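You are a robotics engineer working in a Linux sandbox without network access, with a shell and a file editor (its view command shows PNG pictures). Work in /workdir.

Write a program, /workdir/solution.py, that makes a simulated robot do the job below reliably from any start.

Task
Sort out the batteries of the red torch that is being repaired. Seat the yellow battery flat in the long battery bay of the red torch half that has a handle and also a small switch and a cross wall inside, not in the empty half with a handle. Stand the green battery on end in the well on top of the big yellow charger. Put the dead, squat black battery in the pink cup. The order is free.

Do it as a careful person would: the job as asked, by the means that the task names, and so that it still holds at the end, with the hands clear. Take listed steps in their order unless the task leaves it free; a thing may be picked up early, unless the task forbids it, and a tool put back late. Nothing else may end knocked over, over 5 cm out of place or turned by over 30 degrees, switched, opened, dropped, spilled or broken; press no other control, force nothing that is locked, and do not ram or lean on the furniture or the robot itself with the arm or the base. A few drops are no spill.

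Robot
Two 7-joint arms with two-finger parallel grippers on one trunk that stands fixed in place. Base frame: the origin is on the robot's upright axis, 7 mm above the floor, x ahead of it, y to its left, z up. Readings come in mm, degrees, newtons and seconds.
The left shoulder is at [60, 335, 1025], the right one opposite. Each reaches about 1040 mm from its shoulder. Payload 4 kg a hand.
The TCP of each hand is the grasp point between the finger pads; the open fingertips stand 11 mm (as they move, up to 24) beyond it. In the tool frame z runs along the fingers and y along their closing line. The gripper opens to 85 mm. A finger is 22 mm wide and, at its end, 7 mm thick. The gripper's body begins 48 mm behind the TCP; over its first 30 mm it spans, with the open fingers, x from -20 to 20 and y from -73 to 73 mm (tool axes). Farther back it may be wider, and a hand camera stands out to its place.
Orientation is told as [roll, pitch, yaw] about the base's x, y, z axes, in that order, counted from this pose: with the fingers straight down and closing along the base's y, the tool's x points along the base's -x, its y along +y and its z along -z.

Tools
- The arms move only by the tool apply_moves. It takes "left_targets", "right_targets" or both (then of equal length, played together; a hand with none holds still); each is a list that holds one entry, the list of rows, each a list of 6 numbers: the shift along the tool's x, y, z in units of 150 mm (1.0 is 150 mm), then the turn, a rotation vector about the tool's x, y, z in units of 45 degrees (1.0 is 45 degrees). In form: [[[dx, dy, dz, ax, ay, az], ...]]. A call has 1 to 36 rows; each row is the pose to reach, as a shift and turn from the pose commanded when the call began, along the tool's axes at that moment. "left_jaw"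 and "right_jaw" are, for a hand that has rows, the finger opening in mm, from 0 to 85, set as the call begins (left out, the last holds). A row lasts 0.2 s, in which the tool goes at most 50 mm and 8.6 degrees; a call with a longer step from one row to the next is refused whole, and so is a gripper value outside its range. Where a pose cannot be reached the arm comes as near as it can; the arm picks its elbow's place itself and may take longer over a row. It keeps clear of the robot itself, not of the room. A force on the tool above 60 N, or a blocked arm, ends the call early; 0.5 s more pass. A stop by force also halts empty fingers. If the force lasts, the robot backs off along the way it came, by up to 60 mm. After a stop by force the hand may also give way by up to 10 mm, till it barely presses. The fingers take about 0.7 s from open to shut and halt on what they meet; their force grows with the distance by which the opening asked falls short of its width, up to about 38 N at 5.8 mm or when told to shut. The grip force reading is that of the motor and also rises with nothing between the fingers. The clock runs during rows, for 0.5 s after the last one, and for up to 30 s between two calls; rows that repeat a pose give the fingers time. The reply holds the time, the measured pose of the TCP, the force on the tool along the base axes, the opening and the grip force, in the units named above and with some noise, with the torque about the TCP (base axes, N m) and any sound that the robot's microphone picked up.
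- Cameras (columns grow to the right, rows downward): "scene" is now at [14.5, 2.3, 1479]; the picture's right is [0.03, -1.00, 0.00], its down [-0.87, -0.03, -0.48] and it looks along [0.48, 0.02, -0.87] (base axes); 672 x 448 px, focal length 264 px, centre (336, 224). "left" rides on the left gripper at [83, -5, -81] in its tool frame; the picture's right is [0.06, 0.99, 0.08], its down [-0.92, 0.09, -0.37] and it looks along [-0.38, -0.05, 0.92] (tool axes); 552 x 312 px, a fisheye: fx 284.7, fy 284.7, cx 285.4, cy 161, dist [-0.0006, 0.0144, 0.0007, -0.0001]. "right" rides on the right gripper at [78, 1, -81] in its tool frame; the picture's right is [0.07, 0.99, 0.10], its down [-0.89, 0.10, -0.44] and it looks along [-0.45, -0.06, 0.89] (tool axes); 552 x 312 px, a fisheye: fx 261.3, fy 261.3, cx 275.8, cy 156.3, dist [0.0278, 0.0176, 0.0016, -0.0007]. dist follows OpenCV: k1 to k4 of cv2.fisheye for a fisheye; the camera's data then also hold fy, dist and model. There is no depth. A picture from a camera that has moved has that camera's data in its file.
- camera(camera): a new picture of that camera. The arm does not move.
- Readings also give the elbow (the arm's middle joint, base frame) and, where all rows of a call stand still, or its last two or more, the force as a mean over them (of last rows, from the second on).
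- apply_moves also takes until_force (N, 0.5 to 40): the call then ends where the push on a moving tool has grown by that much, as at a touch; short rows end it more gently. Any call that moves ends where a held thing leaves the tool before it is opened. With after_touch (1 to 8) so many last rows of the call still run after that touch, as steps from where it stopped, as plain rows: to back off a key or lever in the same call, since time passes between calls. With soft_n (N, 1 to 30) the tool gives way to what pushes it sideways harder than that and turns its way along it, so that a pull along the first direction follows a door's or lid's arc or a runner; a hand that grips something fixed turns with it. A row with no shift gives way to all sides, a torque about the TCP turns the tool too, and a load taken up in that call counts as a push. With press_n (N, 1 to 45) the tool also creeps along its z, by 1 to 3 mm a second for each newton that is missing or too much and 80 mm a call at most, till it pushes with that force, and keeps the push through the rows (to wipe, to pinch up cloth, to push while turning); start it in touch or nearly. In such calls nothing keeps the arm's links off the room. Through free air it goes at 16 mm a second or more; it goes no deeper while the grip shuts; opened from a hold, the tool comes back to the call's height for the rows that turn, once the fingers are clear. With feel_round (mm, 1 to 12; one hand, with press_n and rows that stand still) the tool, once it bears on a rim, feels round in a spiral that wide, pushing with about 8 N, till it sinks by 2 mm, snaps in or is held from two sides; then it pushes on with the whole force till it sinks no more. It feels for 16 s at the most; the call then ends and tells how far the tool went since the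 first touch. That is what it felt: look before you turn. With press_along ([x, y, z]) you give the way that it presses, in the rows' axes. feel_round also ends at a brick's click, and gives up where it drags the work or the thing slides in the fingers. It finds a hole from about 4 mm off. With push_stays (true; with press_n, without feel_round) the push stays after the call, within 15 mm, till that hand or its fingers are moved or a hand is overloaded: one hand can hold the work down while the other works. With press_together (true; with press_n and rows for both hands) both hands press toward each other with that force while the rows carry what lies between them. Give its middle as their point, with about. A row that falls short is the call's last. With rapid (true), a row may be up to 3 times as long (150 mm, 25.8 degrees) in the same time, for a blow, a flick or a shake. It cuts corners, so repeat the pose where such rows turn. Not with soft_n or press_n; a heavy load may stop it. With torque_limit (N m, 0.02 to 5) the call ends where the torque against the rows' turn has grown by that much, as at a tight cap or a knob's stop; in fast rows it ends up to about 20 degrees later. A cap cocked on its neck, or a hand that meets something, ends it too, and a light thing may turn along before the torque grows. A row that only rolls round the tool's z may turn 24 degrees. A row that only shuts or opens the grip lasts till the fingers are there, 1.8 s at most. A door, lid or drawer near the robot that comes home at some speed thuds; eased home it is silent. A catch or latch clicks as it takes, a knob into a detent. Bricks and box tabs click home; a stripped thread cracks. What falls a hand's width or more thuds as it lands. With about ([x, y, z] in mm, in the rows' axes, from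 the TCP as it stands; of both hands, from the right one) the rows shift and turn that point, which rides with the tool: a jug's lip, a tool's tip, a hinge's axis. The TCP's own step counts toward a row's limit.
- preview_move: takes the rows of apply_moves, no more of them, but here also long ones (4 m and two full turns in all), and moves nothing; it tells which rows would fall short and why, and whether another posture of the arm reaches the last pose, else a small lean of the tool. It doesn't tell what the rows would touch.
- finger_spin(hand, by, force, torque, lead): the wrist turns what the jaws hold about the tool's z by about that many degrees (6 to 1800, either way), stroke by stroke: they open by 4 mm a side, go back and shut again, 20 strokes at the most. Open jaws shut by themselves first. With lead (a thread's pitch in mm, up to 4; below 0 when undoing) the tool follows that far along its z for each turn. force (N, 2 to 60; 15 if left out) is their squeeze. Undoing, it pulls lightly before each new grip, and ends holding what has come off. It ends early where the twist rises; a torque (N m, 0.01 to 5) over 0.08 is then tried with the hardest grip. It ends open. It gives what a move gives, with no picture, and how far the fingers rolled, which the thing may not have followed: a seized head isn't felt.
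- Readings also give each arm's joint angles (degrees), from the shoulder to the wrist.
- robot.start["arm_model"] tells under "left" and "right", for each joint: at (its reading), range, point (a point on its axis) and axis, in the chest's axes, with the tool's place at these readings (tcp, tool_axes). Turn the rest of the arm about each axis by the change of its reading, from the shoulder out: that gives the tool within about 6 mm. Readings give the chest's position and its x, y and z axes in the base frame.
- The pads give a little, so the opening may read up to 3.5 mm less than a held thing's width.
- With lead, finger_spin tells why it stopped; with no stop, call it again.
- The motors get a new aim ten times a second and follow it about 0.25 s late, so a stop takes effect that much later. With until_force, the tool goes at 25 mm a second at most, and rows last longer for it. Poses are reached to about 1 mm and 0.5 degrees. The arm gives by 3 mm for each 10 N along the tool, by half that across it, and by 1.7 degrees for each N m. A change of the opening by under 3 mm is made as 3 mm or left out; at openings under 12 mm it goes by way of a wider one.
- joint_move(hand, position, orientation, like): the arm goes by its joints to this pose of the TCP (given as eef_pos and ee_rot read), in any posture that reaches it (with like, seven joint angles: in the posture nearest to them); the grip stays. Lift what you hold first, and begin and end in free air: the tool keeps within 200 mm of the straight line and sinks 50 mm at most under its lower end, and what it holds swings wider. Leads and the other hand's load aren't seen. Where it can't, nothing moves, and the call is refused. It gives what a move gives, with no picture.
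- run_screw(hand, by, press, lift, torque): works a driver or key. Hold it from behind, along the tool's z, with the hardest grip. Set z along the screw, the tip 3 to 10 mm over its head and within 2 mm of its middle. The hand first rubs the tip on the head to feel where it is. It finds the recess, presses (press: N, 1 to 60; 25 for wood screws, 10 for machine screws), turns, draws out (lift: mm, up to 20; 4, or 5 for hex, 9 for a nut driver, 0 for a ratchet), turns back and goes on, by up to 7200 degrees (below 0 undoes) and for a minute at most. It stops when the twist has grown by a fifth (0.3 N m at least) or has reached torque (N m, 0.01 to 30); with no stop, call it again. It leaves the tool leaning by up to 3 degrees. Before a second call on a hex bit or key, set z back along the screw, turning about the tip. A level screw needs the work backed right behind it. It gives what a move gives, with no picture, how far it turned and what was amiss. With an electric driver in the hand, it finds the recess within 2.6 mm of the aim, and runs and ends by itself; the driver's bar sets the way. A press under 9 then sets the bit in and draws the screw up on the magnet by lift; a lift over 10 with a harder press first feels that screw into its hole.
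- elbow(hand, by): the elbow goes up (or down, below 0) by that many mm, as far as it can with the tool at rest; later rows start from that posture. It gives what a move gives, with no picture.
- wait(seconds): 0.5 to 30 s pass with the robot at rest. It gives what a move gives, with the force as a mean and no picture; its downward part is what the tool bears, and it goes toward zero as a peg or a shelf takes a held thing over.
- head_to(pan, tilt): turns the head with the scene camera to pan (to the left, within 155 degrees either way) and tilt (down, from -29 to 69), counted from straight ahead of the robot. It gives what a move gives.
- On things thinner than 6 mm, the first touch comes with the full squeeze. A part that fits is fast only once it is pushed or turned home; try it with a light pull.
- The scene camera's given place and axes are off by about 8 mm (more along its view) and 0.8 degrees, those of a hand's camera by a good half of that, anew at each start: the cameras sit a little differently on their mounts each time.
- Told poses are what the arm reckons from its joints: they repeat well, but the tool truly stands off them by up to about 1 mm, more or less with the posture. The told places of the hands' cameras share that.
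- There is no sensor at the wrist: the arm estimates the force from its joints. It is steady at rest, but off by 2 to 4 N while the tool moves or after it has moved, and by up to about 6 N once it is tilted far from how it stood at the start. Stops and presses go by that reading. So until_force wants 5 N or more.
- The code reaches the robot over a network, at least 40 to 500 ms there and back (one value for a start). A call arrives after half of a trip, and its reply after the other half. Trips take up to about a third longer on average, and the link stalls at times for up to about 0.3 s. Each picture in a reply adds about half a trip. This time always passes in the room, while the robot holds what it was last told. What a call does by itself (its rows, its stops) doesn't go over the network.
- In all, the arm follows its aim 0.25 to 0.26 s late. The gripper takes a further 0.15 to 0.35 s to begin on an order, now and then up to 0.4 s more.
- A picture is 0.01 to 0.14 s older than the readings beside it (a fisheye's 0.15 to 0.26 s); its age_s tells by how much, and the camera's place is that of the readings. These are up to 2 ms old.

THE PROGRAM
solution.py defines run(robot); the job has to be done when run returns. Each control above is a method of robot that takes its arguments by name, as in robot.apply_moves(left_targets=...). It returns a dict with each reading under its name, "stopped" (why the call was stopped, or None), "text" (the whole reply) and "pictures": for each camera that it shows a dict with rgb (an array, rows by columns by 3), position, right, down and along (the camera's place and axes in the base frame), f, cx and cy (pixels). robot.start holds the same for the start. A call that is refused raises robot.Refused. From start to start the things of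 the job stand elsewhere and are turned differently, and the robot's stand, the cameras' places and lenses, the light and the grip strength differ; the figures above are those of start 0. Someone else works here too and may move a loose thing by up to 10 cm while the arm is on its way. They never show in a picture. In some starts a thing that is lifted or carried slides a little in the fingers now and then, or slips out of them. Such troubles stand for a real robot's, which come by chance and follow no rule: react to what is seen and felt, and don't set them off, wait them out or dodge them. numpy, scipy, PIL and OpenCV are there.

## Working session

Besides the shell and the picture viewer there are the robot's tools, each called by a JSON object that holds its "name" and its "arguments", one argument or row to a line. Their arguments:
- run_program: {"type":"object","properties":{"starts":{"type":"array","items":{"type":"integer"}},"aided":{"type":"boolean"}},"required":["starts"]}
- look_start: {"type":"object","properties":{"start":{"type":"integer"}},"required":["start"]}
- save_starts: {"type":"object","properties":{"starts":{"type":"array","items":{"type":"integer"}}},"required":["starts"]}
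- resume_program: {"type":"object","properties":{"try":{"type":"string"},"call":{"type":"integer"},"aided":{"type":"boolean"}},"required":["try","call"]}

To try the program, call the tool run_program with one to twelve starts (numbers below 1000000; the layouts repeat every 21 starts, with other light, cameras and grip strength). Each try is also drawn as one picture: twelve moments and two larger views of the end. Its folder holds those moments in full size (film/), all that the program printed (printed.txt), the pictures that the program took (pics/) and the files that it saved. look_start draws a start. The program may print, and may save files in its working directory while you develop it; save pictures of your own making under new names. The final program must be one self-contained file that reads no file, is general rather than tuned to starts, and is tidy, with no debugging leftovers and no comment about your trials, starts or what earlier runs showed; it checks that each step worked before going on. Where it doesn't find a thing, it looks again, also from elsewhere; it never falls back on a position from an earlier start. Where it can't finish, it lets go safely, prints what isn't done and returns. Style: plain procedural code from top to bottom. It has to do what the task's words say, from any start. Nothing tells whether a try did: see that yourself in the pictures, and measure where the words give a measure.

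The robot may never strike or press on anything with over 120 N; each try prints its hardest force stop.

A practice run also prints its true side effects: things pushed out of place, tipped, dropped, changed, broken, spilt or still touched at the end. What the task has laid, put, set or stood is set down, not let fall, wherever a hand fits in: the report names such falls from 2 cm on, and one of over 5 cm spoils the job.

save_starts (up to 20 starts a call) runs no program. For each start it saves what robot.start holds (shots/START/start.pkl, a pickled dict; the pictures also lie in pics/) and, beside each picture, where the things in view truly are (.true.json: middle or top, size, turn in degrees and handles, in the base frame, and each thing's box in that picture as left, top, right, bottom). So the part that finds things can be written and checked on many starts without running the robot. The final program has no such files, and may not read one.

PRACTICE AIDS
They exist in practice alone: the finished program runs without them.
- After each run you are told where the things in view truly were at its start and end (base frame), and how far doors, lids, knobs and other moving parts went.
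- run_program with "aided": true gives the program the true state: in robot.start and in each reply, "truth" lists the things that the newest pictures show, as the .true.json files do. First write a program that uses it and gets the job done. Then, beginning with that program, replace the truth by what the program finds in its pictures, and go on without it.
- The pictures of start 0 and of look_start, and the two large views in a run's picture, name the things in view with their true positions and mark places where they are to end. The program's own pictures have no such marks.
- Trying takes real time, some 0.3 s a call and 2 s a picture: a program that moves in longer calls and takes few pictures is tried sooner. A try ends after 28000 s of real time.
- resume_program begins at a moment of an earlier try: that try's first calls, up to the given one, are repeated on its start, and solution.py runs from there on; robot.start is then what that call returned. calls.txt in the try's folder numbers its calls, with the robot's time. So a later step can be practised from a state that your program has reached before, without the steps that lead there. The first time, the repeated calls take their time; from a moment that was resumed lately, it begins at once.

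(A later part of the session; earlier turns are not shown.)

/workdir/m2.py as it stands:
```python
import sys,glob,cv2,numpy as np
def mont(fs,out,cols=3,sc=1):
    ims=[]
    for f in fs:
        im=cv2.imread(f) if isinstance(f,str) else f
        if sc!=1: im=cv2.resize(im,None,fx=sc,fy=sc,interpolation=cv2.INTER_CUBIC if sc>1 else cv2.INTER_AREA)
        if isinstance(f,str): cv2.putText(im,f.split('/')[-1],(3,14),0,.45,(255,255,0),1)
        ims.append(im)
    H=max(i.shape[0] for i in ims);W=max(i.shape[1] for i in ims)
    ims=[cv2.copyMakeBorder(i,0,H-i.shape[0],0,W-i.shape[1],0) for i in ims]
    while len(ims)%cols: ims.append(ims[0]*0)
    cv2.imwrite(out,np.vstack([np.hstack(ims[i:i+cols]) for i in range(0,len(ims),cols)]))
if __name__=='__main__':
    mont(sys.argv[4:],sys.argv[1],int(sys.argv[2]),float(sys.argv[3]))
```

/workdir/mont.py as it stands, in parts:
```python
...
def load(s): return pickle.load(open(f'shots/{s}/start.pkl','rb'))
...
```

View /workdir/v/a.png

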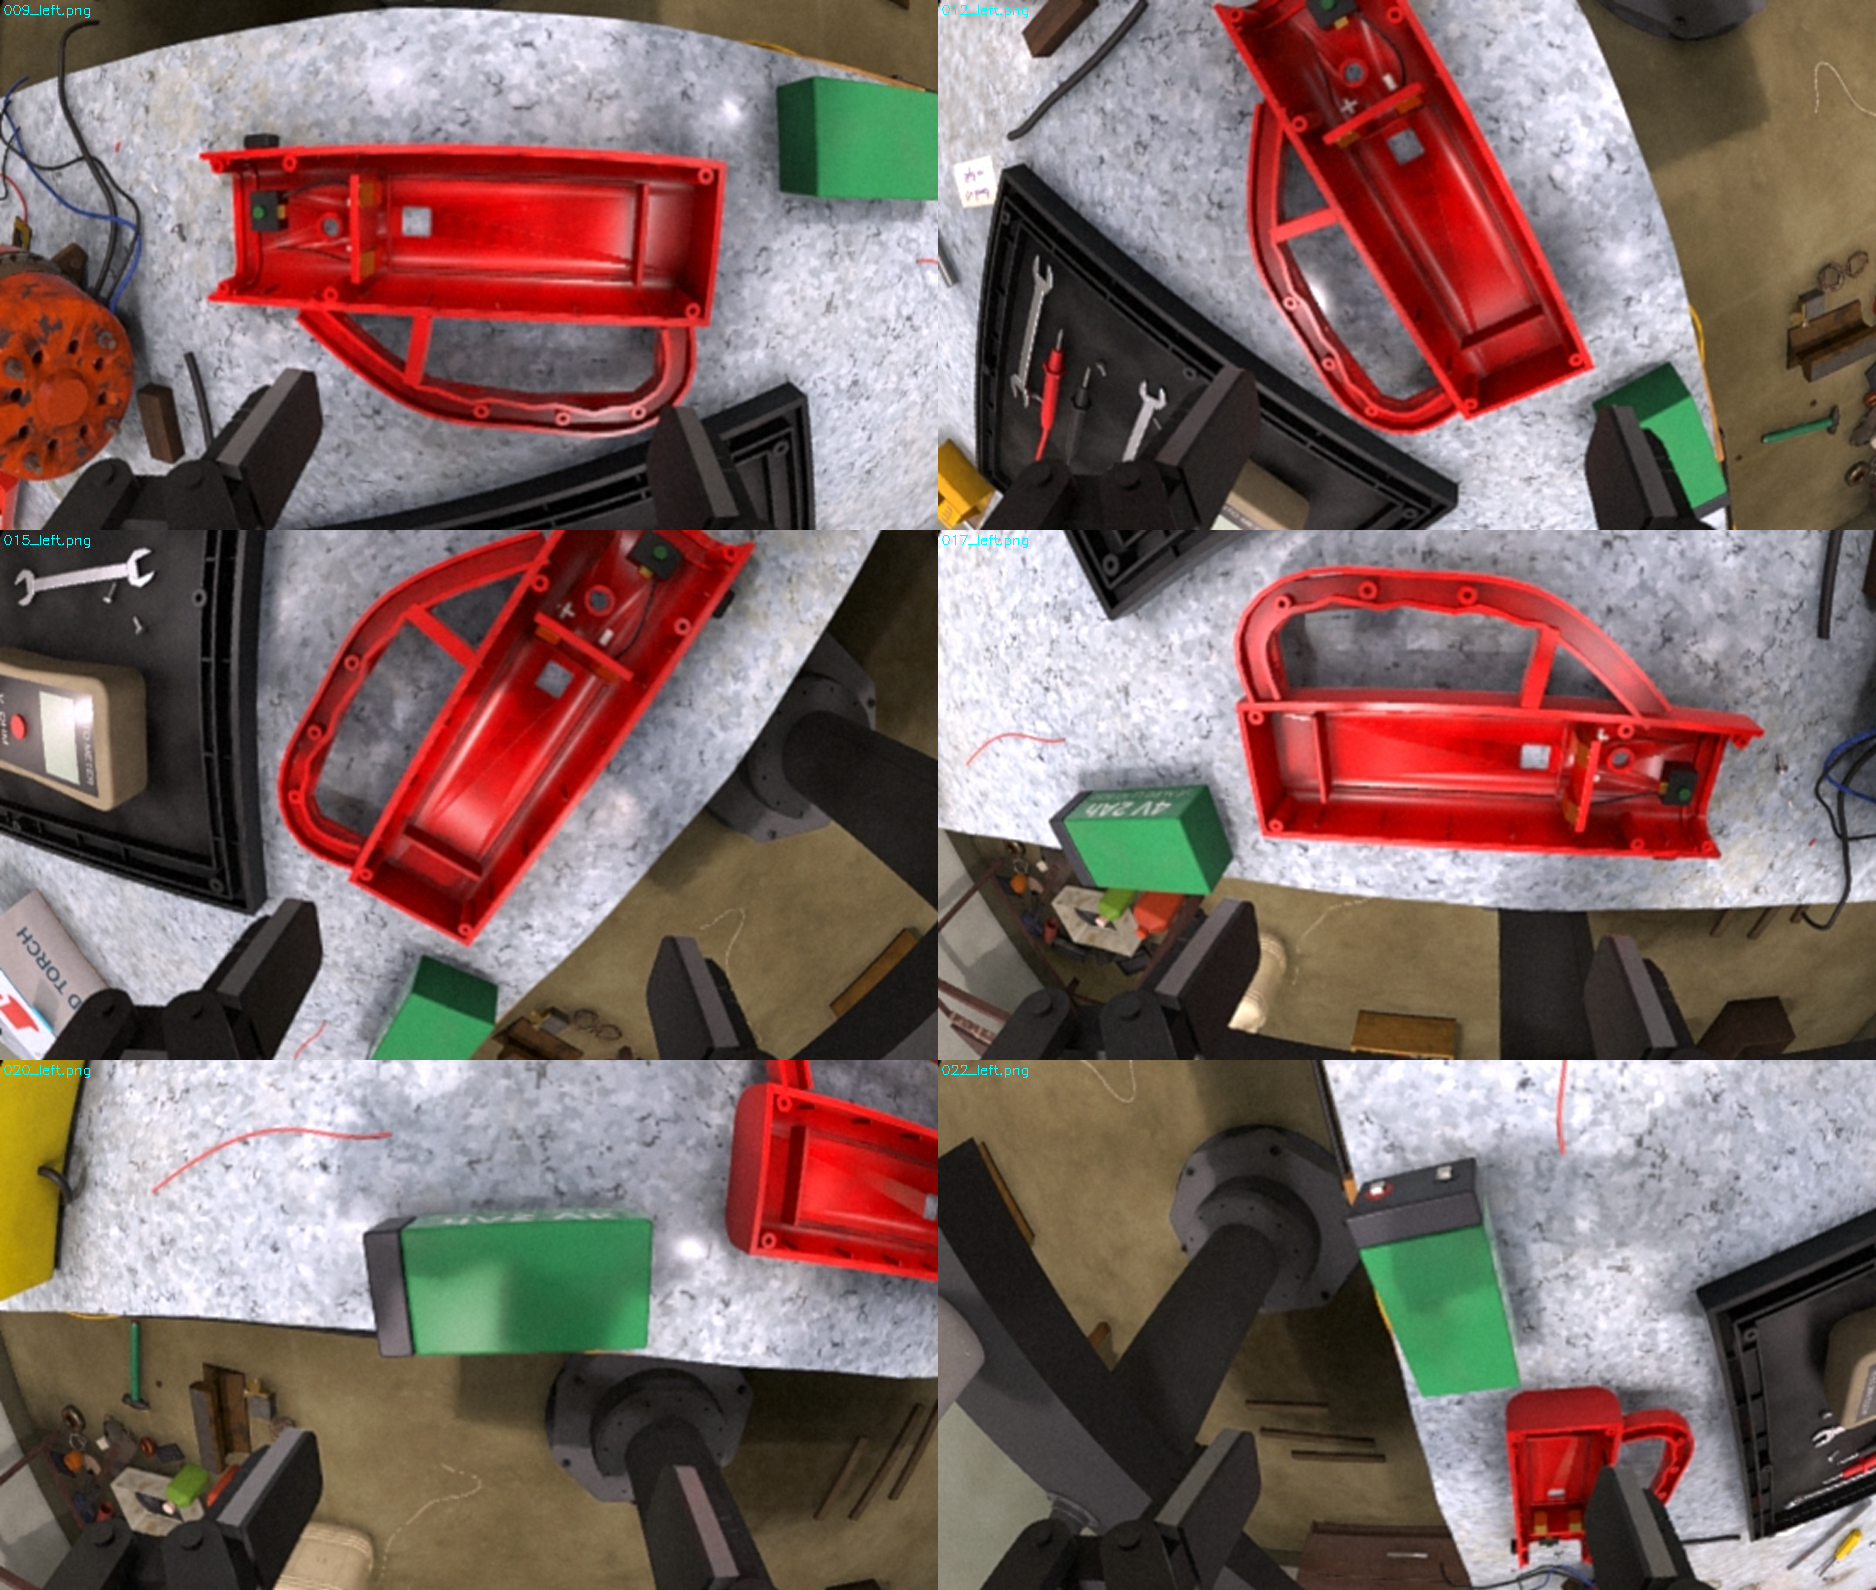

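View /workdir/v/b.png

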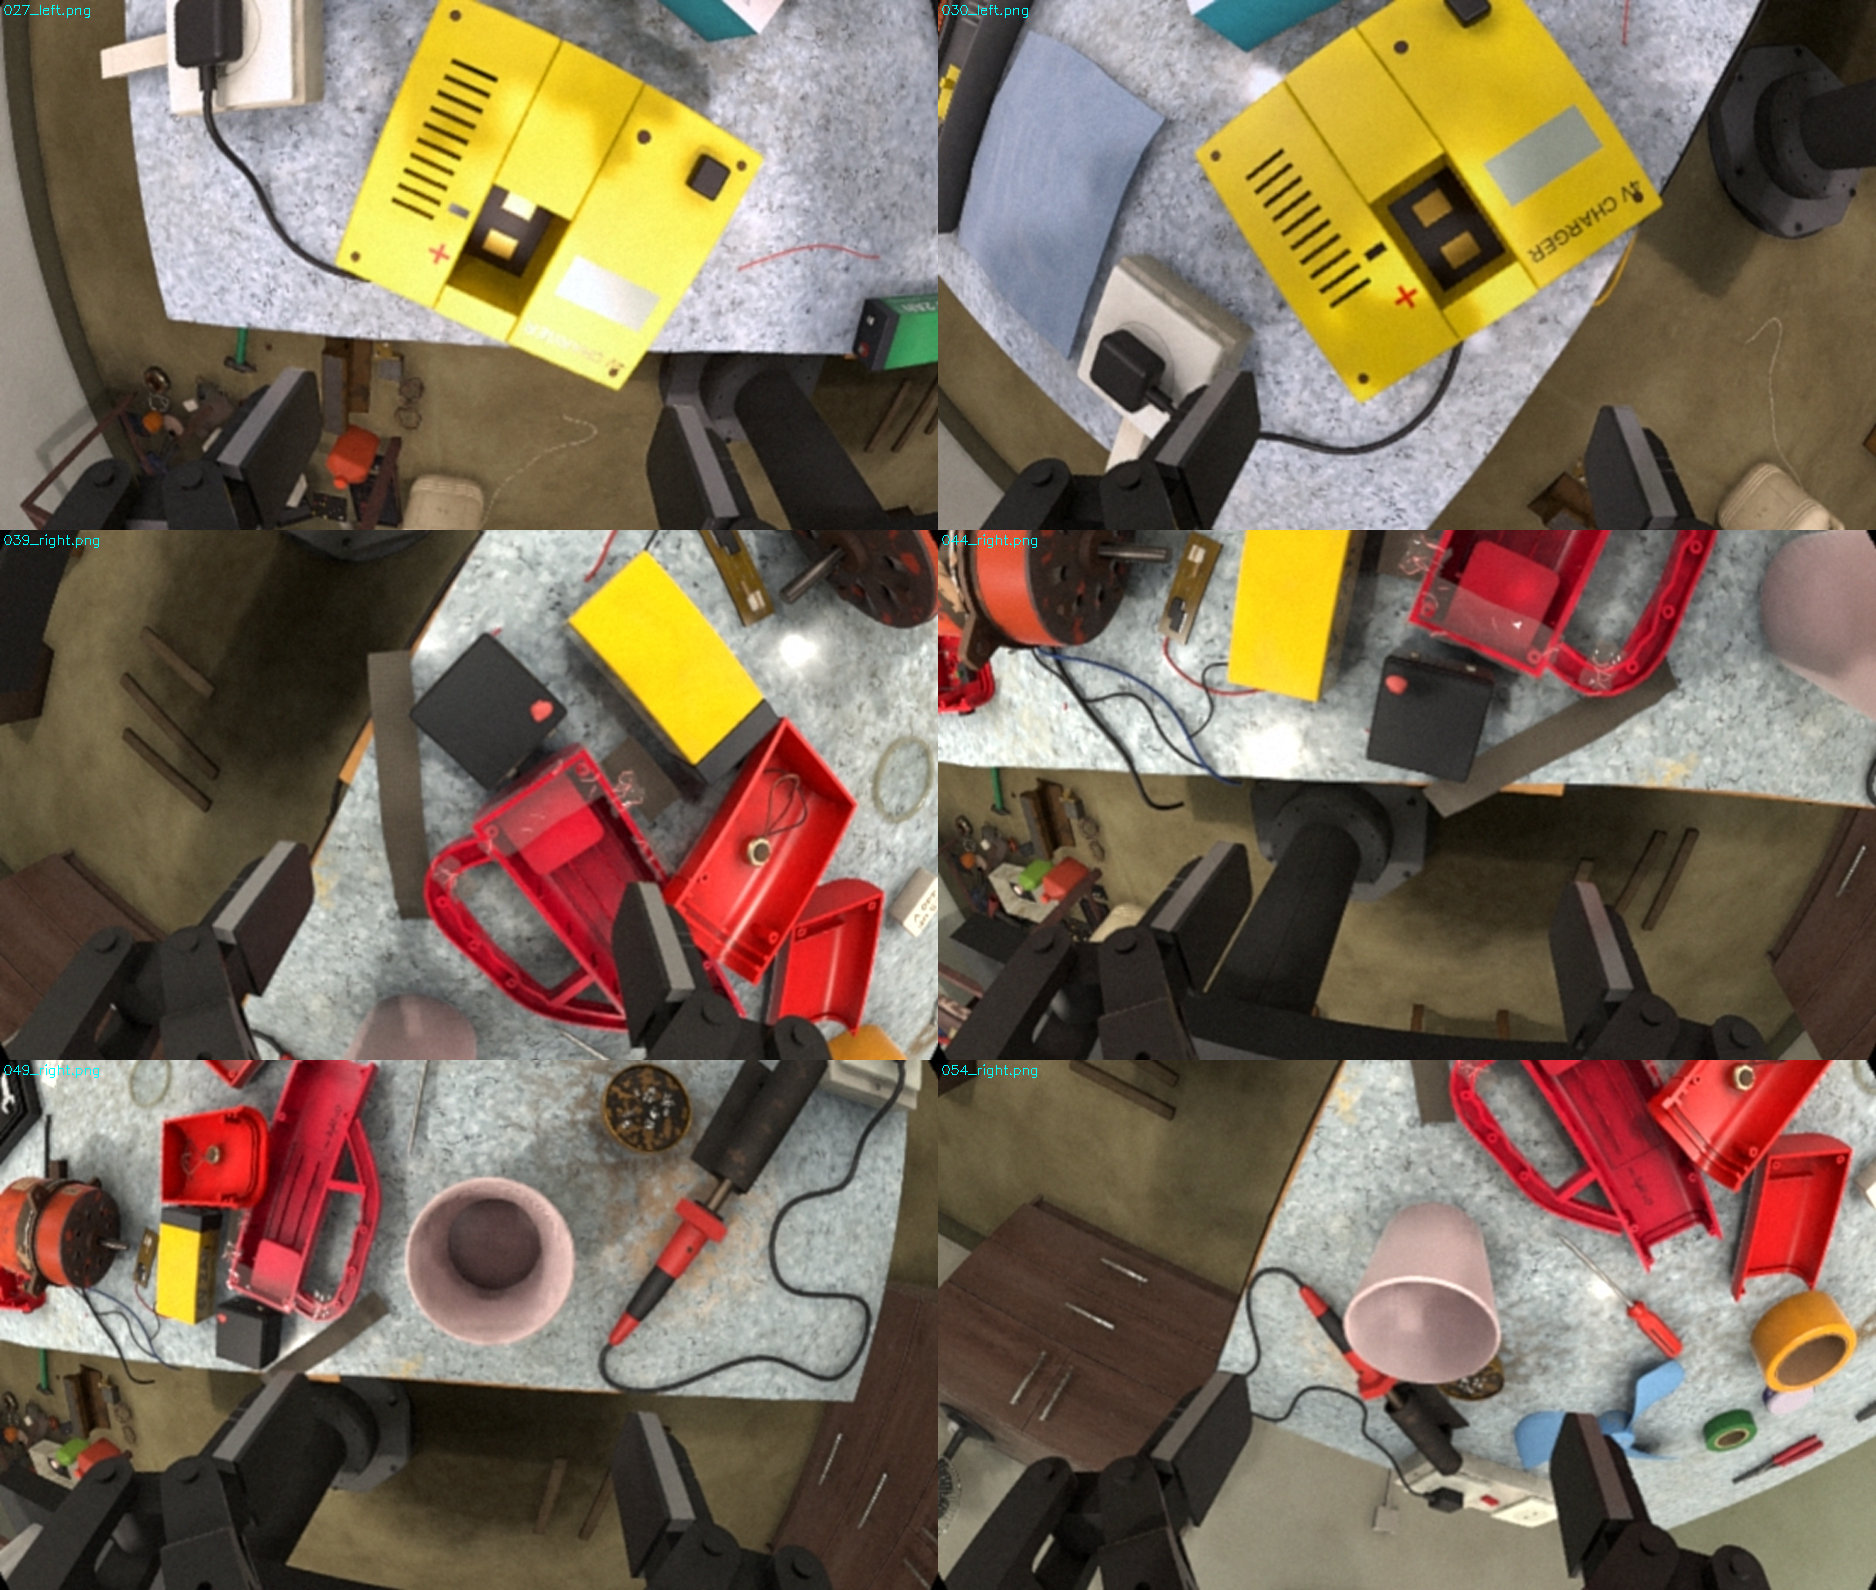

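```bash
cd /workdir; cat > vis0.py <<'E'
import numpy as np, cv2, pickle, json, glob
from scipy.spatial.transform import Rotation as Rot
from scipy.optimize import least_squares
def frame(pic,fix=np.zeros(6)):
    R=np.column_stack([pic['right'],pic['down'],pic['along']])
    return np.array(pic['position'])+R@fix[:3], R@Rot.from_rotvec(fix[3:6],degrees=True).as_matrix()
def project(pic,P,fix=np.zeros(6)):
    o,R=frame(pic,fix); q=(np.asarray(P,float)-o)@R
    if 'dist' not in pic:
        z=np.maximum(q[...,2],1e-6)
        return np.stack([q[...,0]/z*pic['f']+pic['cx'],q[...,1]/z*pic['f']+pic['cy']],-1)
    r=np.hypot(q[...,0],q[...,1])+1e-9; t=np.arctan2(r,q[...,2]); k=pic['dist']; t2=t*t
    s=t*(1+t2*(k[0]+t2*(k[1]+t2*(k[2]+t2*k[3]))))/r
    return np.stack([q[...,0]*s*pic['f']+pic['cx'],q[...,1]*s*pic['fy']+pic['cy']],-1)
def rays(pic,uv):
    uv=np.asarray(uv,float)
    x=(uv[...,0]-pic['cx'])/pic['f'];y=(uv[...,1]-pic['cy'])/pic.get('fy',pic['f'])
    d=np.hypot(x,y)+1e-12
    if 'dist' in pic:
        t=d.copy();k=pic['dist']
        for _ in range(12):
            t2=t*t;t=d/(1+t2*(k[0]+t2*(k[1]+t2*(k[2]+t2*k[3]))))
    else: t=np.arctan(d)
    return np.stack([x/d*np.sin(t),y/d*np.sin(t),np.cos(t)],-1)
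def hit(pic,ray,z,fix=np.zeros(6)):
    o,R=frame(pic,fix);d=ray@R.T
    return o+d*((z-o[2])/d[...,2])[...,None]
def grid(c,yaw,hx,hy,res):
    a=np.arange(-hx,hx+1e-6,res);b=np.arange(hy,-hy-1e-6,-res)
    A,B=np.meshgrid(a,b);co,si=np.cos(np.radians(yaw)),np.sin(np.radians(yaw))
    return np.stack([c[0]+A*co-B*si,c[1]+A*si+B*co,A*0+c[2]],-1)
def sample(pic,P,fix=np.zeros(6),im=None):
    uv=project(pic,P,fix).astype('f4')
    return cv2.remap(pic['rgb'] if im is None else im,uv[...,0],uv[...,1],cv2.INTER_CUBIC)
def loadpics(run,c):
    out=[]
    for f in sorted(glob.glob(f'{run}/pics/*_{c}.json')):
        if '/000_' in f: continue
        p=json.load(open(f));p['rgb']=cv2.imread(f[:-4]+'png')[...,::-1].copy();p['name']=f;out.append(p)
    return out
def matches(a,b,z,fix=np.zeros(6)):
    ca=hit(a,np.array([0,0,1.]),z);cb=hit(b,np.array([0,0,1.]),z)
    if np.linalg.norm(ca-cb)>250: return None
    G=grid((ca+cb)/2,0,220,260,1.)
    I=[];M=[]
    for p in(a,b):
        g=cv2.cvtColor(p['rgb'],cv2.COLOR_RGB2GRAY).astype('f4')
        hsv=cv2.cvtColor(cv2.GaussianBlur(p['rgb'],(0,0),1.5),cv2.COLOR_RGB2HSV)
        m=((hsv[...,1]<70)&(hsv[...,2]>85)).astype('u1')
        s=sample(p,G,fix,g);s=cv2.GaussianBlur(s,(0,0),.8)-cv2.GaussianBlur(s,(0,0),4)
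        I.append(s);M.append(sample(p,G,fix,m))
    ok=cv2.erode(M[0]&M[1],np.ones((29,29),'u1'))
    PA=[];PB=[];h=12;w=20
    for r in range(h+w,G.shape[0]-h-w,12):
        for c in range(h+w,G.shape[1]-h-w,12):
            if not ok[r,c]:continue
            s=cv2.matchTemplate(I[1][r-h-w:r+h+w+1,c-h-w:c+h+w+1],I[0][r-h:r+h+1,c-h:c+h+1],cv2.TM_CCOEFF_NORMED)
            _,m,_,(x,y)=cv2.minMaxLoc(s)
            if m<.6 or min(x,y)<1 or max(x,y)>=2*w:continue
            dx=.5*(s[y,x-1]-s[y,x+1])/(s[y,x-1]+s[y,x+1]-2*m);dy=.5*(s[y-1,x]-s[y+1,x])/(s[y-1,x]+s[y+1,x]-2*m)
            PA.append(G[r,c]);PB.append(G[r,c]+[x+dx-w,-(y+dy-w),0])
    if len(PA)<6:return None
    return project(a,PA,fix),project(b,PB,fix)
def calib(pics,z,verbose=True,intr=False):
    x=np.r_[np.zeros(6),z,0,0,0]
    for it in range(2):
        L=[]
        for i in range(len(pics)):
            for j in range(i):
                m=matches(pics[i],pics[j],x[6],x[:6])
                if m:L.append((i,j,*m))
        def res(x,split=False):
            o=[]
            for i,j,a,b in L:
                c=np.array([pics[i]['cx'],pics[i]['cy']])
                f=lambda u:(u-c)*(1+x[9]/100)+c+x[7:9]
                o.append((hit(pics[i],rays(pics[i],f(a)),x[6],x[:6])-hit(pics[j],rays(pics[j],f(b)),x[6],x[:6]))[:,:2])
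            if split:return o
            return np.r_[np.concatenate(o).ravel(),x[:3]/10,x[3:6],x[7:]*(0.01 if intr else 1000)]
        x=least_squares(res,x,loss='soft_l1',f_scale=.4).x
    if verbose:
        for (i,j,a,b),r in zip(L,res(x,True)):print(i,j,len(a),np.round(np.median(r,0),2),np.round(np.median(abs(r-np.median(r,0)),0),2))
    print(np.round(x,2))
    return x
E
cat > t1.py <<'E'
from vis0 import *
np.set_printoptions(suppress=True)
X={}
for c in['left','right']:
    p=loadpics('runs/003_start0',c)
    calib(p,753,False,True)
    X[c]=calib(p,753,c=='left')
    calib(p[:5],753,False)
    calib(p[5:],753,False)
pickle.dump(X,open('cal003.pkl','wb'))
E
time python3 t1.py
```

```text
[  7.46   6.43   0.38  -0.37  -0.29  -0.04 753.4    0.83   0.72  -0.01]
1 0 129 [ 0.19 -0.1 ] [0.09 0.08]
2 0 97 [0.03 0.17] [0.12 0.06]
2 1 52 [-0.11  0.28] [0.22 0.1 ]
3 0 53 [ 0.16 -0.11] [0.2  0.09]
3 1 42 [-0.05 -0.  ] [0.22 0.12]
3 2 24 [ 0.05 -0.31] [0.08 0.06]
4 0 102 [ 0.01 -0.04] [0.15 0.11]
4 1 97 [-0.13  0.11] [0.13 0.15]
4 2 34 [-0.2  -0.07] [0.12 0.12]
4 3 22 [-0.11  0.16] [0.09 0.14]
5 0 64 [ 0.33 -0.32] [0.08 0.09]
5 1 36 [ 0.08 -0.15] [0.09 0.06]
5 2 16 [ 0.22 -0.42] [0.07 0.06]
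5 3 31 [ 0.16 -0.07] [0.2  0.07]
5 4 62 [ 0.05 -0.16] [0.09 0.22]
6 0 129 [ 0.1  -0.13] [0.18 0.18]
6 1 106 [-0.03  0.09] [0.21 0.23]
6 2 53 [-0.12 -0.31] [0.09 0.2 ]
6 3 41 [-0.12  0.2 ] [0.1  0.18]
6 4 71 [ 0.09 -0.07] [0.07 0.09]
6 5 26 [-0.18  0.37] [0.12 0.1 ]
7 0 201 [0.1  0.04] [0.12 0.15]
7 1 96 [0.02 0.29] [0.08 0.1 ]
7 2 65 [-0.13  0.2 ] [0.1  0.22]
7 3 30 [0.18 0.34] [0.21 0.09]
7 4 155 [-0.07  0.13] [0.1  0.07]
7 5 101 [-0.19  0.24] [0.11 0.13]
7 6 84 [-0.    0.14] [0.14 0.07]
9 8 71 [-0.17  0.49] [0.14 0.15]
10 8 69 [-0.46  0.14] [0.12 0.13]
10 9 78 [-0.22  0.02] [0.13 0.4 ]
[  7.49   6.6    0.2   -0.51  -0.13  -0.06 753.56   0.     0.     0.  ]
[  7.54   6.26   0.57  -0.54  -0.09  -0.24 753.04  -0.     0.    -0.  ]
[  6.98   7.18   0.32  -0.43  -0.03  -0.27 753.85  -0.     0.    -0.  ]
[  4.63   2.23   1.75  -0.56  -0.13  -0.27 753.62   1.22   1.22   0.13]
[  5.06   2.75   1.3   -0.76   0.07  -0.26 753.72   0.     0.     0.  ]
[  4.88   2.47   2.09  -0.73   0.08  -0.23 753.1    0.     0.     0.  ]
[  4.8    2.62   0.92  -0.81   0.1   -0.28 754.04   0.     0.    -0.  ]
real	1m32.253s
user	2m47.025s
sys	0m3.684s
```

```bash
cd /workdir; export OMP_NUM_THREADS=1 OPENBLAS_NUM_THREADS=1; cat > t2.py <<'E'
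from vis0 import *
from m2 import mont
X=pickle.load(open('cal003.pkl','rb'))
L=loadpics('runs/003_start0','left');Rr=loadpics('runs/003_start0','right')
def ortho(p,fix,c,yaw,hx,hy,res):
    im=sample(p,grid(c,yaw,hx,hy,res),fix)[...,::-1].copy()
    for a in range(-int(hx//10)*10,int(hx)+1,10):
        x=int(round((a+hx)/res));cv2.line(im,(x,0),(x,8),(255,255,0));cv2.putText(im,str(a),(x-10,20),0,.35,(255,255,0))
        for b in range(-int(hy//10)*10,int(hy)+1,10):
            y=int(round((hy-b)/res));cv2.circle(im,(x,y),1,(255,255,0),-1)
    for b in range(-int(hy//10)*10,int(hy)+1,10):
        y=int(round((hy-b)/res));cv2.putText(im,str(b),(2,y+4),0,.35,(255,255,0))
    return im
if __name__=='__main__':
    mont([ortho(L[i],X['left'],[563,192,z],93,125,85,.27) for i,z in[(1,779.4),(4,779.4),(2,779.4),(3,779.4)]],'v/a.png',2)
E
python3 t2.py
```

```text
(no output)
```

View /workdir/v/a.png

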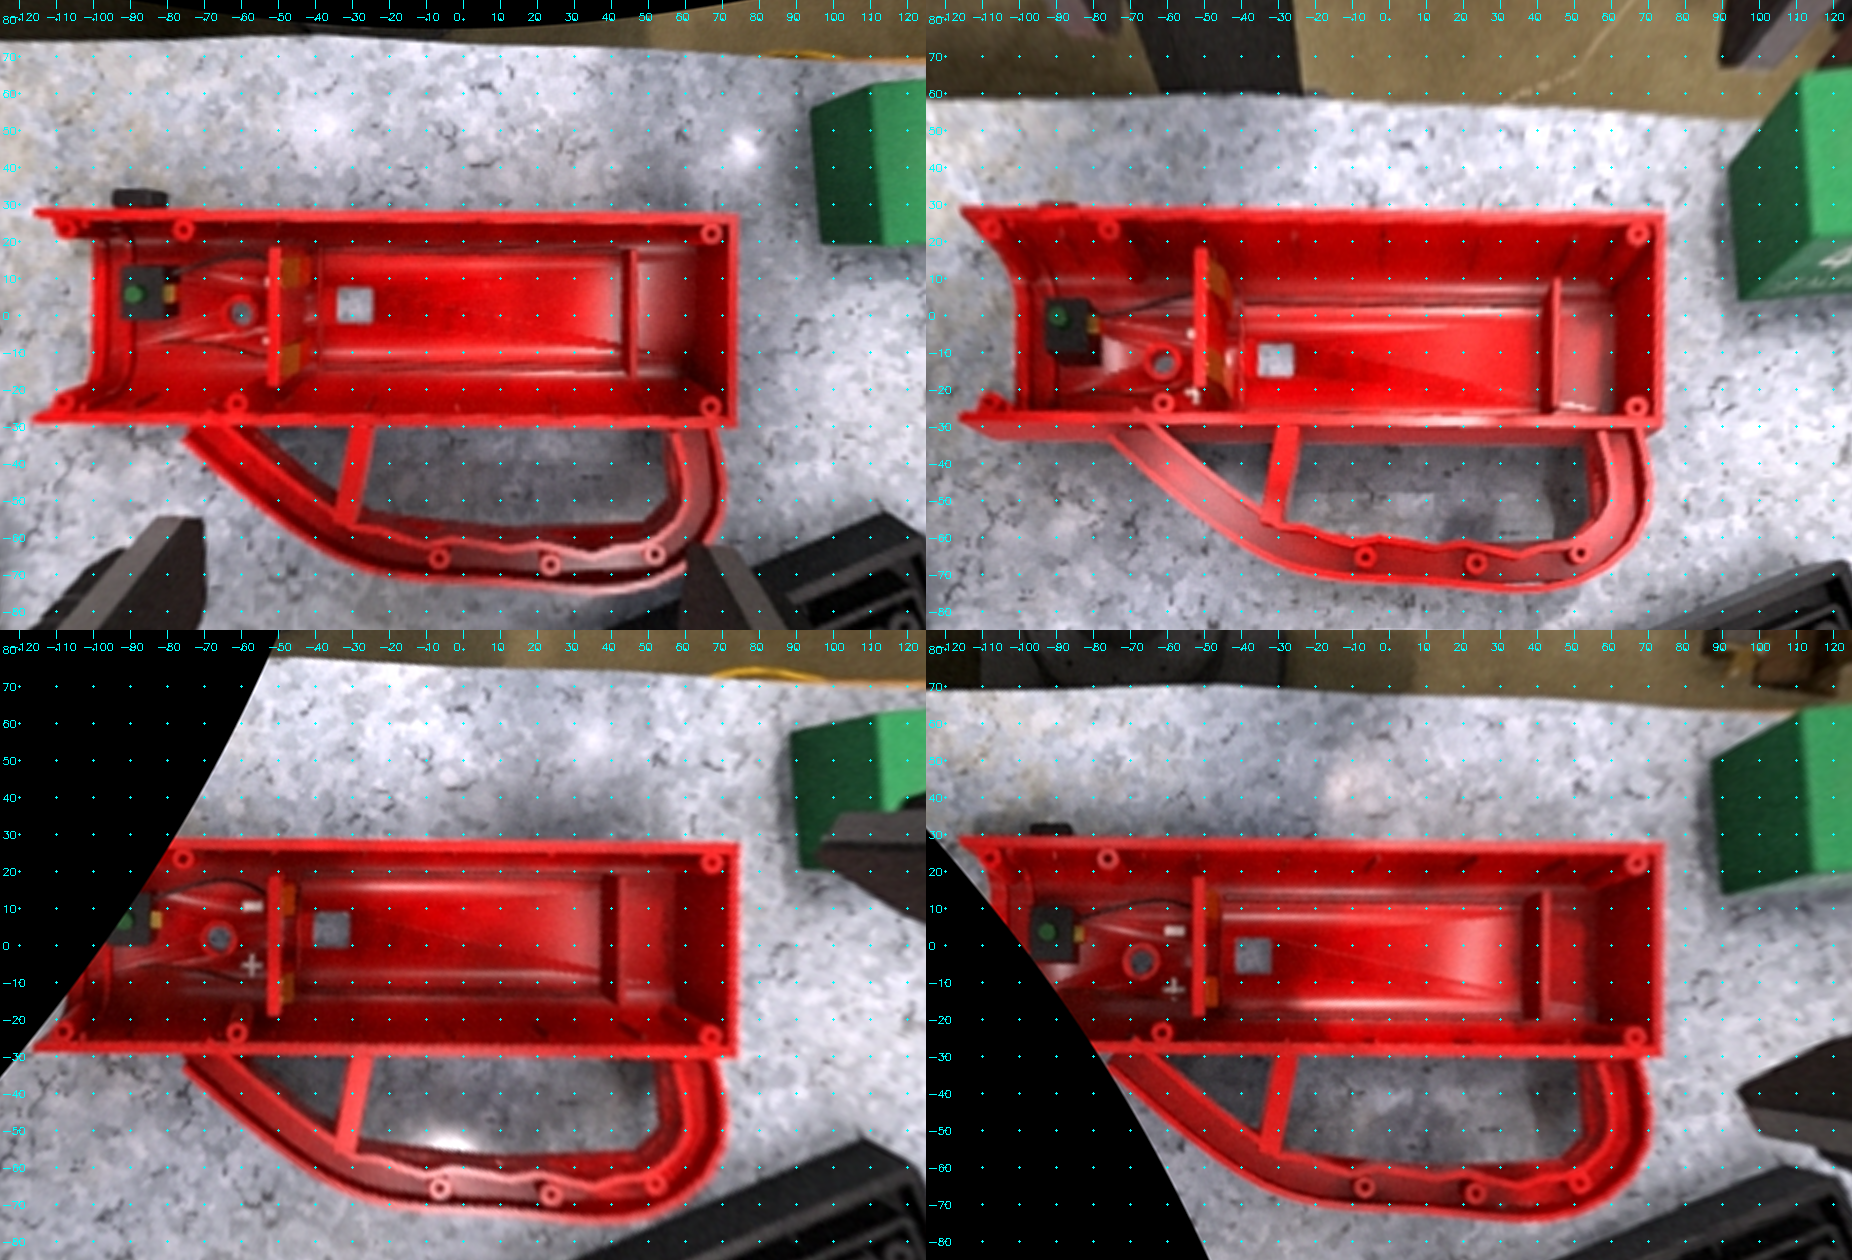

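```bash
cd /workdir; export OMP_NUM_THREADS=1 OPENBLAS_NUM_THREADS=1; cat > t3.py <<'E'
from t2 import *
log=pickle.load(open('runs/003_start0/log.pkl','rb'))
seen={}
for c,r in log:
    for t in r['truth']: seen[t['name']]=t
for n,t in seen.items():
    if 'corners' not in t: print(t)
a=[ortho(L[5],X['left'],[510,346,783.6],98,60,60,.27),ortho(Rr[1],X['right'],[603,-169,783.6],-9,60,60,.27),
ortho(Rr[2],X['right'],[550,-230,787.4],-8,60,60,.27),ortho(Rr[4],X['right'],[550,-230,787.4],-8,60,60,.27),
ortho(L[8],X['left'],[560,652,828],67,110,110,.5),ortho(L[10],X['left'],[560,652,828],67,110,110,.5),
ortho(Rr[6],X['right'],[632,-421,858],0,60,60,.27),ortho(Rr[8],X['right'],[632,-421,858],0,60,60,.27),ortho(Rr[6],X['right'],[632,-421,757],0,60,60,.27),
ortho(Rr[1],X['right'],[590,-200,775],-9,110,110,.5),ortho(Rr[2],X['right'],[590,-200,775],-9,110,110,.5),ortho(L[6],X['left'],[510,346,783.6],98,80,80,.36)]
mont(a,'v/a.png',4)
E
python3 t3.py | sed 's/\.0\b//g'
```

```text
{'name': 'yellow battery', 'centre': [603, -169, 768], 'size': [95, 44, 30], 'yaw': -9, 'tilt': 0, 'foot_top_z': [753, 783]}
{'name': 'torch battery bay', 'top': [563, 192, 758], 'size': [98, 48], 'yaw': -87}
{'name': 'green battery', 'centre': [510, 346, 768], 'size': [95, 44, 30], 'yaw': 98, 'tilt': 0, 'foot_top_z': [753, 783]}
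{'name': 'charger well', 'top': [560, 652, 785], 'size': [36, 50], 'yaw': 67}
{'name': 'tool stand', 'centre': [1182, 226, 779], 'size': [207, 108, 52], 'yaw': -176, 'tilt': 0, 'foot_top_z': [753, 805]}
{'name': 'black battery', 'centre': [550, -230, 770], 'size': [47, 50, 34], 'yaw': -98, 'tilt': 0, 'foot_top_z': [753, 787]}
{'name': 'heap s cup', 'top': [632, -421, 757], 'size': [50, 50], 'yaw': -99}
{'name': 'motor shaft', 'centre': [620, -99, 790], 'moves': 'turns', 'axis': [-0.18, -0.96, -0.2], 'pivot': [620, -96, 790], 'now': 0, 'shut_open': [0, 360]}
{'name': 'fan motor', 'centre': [632, -31, 804], 'size': [107, 97, 97], 'yaw': -100, 'tilt': 12, 'foot_top_z': [746, 862]}
{'name': 'torch switch', 'centre': [535, 98, 769], 'handles': [[535, 98, 769]], 'moves': 'slides', 'axis': [0.05, -1, 0], 'now': 0, 'shut_open': [0, 8]}
{'name': 'torch case', 'centre': [586, 173, 766], 'size': [190, 101, 26], 'yaw': -87, 'tilt': 0, 'foot_top_z': [753, 779]}
{'name': 'minus contact spring', 'centre': [553, 144, 769], 'moves': 'slides', 'axis': [0.05, -1, 0], 'now': -0, 'shut_open': [0, 3]}
{'name': 'plus contact spring', 'centre': [577, 145, 769], 'moves': 'slides', 'axis': [0.05, -1, 0], 'now': -0, 'shut_open': [0, 3]}
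{'name': 'wooden block', 'centre': [678, 20, 760], 'size': [17, 42, 13], 'yaw': -90, 'tilt': 0, 'foot_top_z': [753, 766]}
{'name': 'screw', 'centre': [739, 233, 760], 'size': [11, 6, 6], 'yaw': -17, 'tilt': 10, 'foot_top_z': [756, 764]}
{'name': 'insulation offcut', 'centre': [556, 28, 754], 'size': [5, 1, 1], 'yaw': 43, 'tilt': 0, 'foot_top_z': [753, 754]}
{'name': 'charger switch', 'centre': [603, 573, 833], 'handles': [[603, 573, 834]], 'moves': 'slides', 'axis': [-0.93, 0.36, 0.01], 'now': -0, 'shut_open': [0, 12]}
{'name': 'meter power key', 'centre': [781, 305, 790], 'handles': [[781, 305, 791]], 'moves': 'slides', 'axis': [0, 0, -1], 'now': -0, 'shut_open': [0, 2]}
{'name': 'battery charger', 'centre': [581, 638, 791], 'size': [150, 130, 75], 'yaw': 69, 'tilt': 0, 'foot_top_z': [753, 830]}
{'name': 'charger plug', 'centre': [660, 812, 795], 'size': [34, 38, 43], 'yaw': -87, 'tilt': 0, 'foot_top_z': [773, 816]}
{'name': 'carton flap', 'centre': [755, 550, 818], 'handles': [[731, 508, 819]], 'moves': 'turns', 'axis': [-0.86, 0.51, 0], 'pivot': [782, 594, 819], 'now': -0, 'shut_open': [0, 150]}
{'name': 'torch carton', 'centre': [757, 553, 786], 'size': [95, 152, 65], 'yaw': -121, 'tilt': 0, 'foot_top_z': [753, 818]}
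{'name': 'torch head', 'centre': [686, -202, 780], 'size': [101, 67, 27], 'yaw': -91, 'tilt': 17, 'foot_top_z': [753, 807]}
{'name': 'charging board', 'centre': [601, -104, 756], 'size': [56, 19, 5], 'yaw': -25, 'tilt': 0, 'foot_top_z': [753, 758]}
{'name': 'torch cover', 'centre': [665, -289, 766], 'size': [192, 112, 26], 'yaw': -17, 'tilt': 180, 'foot_top_z': [753, 779]}
{'name': 'plastic cup', 'centre': [632, -421, 798], 'size': [90, 90, 90], 'yaw': -99, 'tilt': 0, 'foot_top_z': [753, 843]}
{'name': 'soldering iron', 'centre': [679, -567, 777], 'size': [244, 38, 44], 'yaw': -24, 'tilt': 9, 'foot_top_z': [736, 819]}
{'name': 'red screwdriver', 'centre': [777, -364, 761], 'size': [174, 17, 18], 'yaw': 175, 'tilt': 28, 'foot_top_z': [749, 773]}
```

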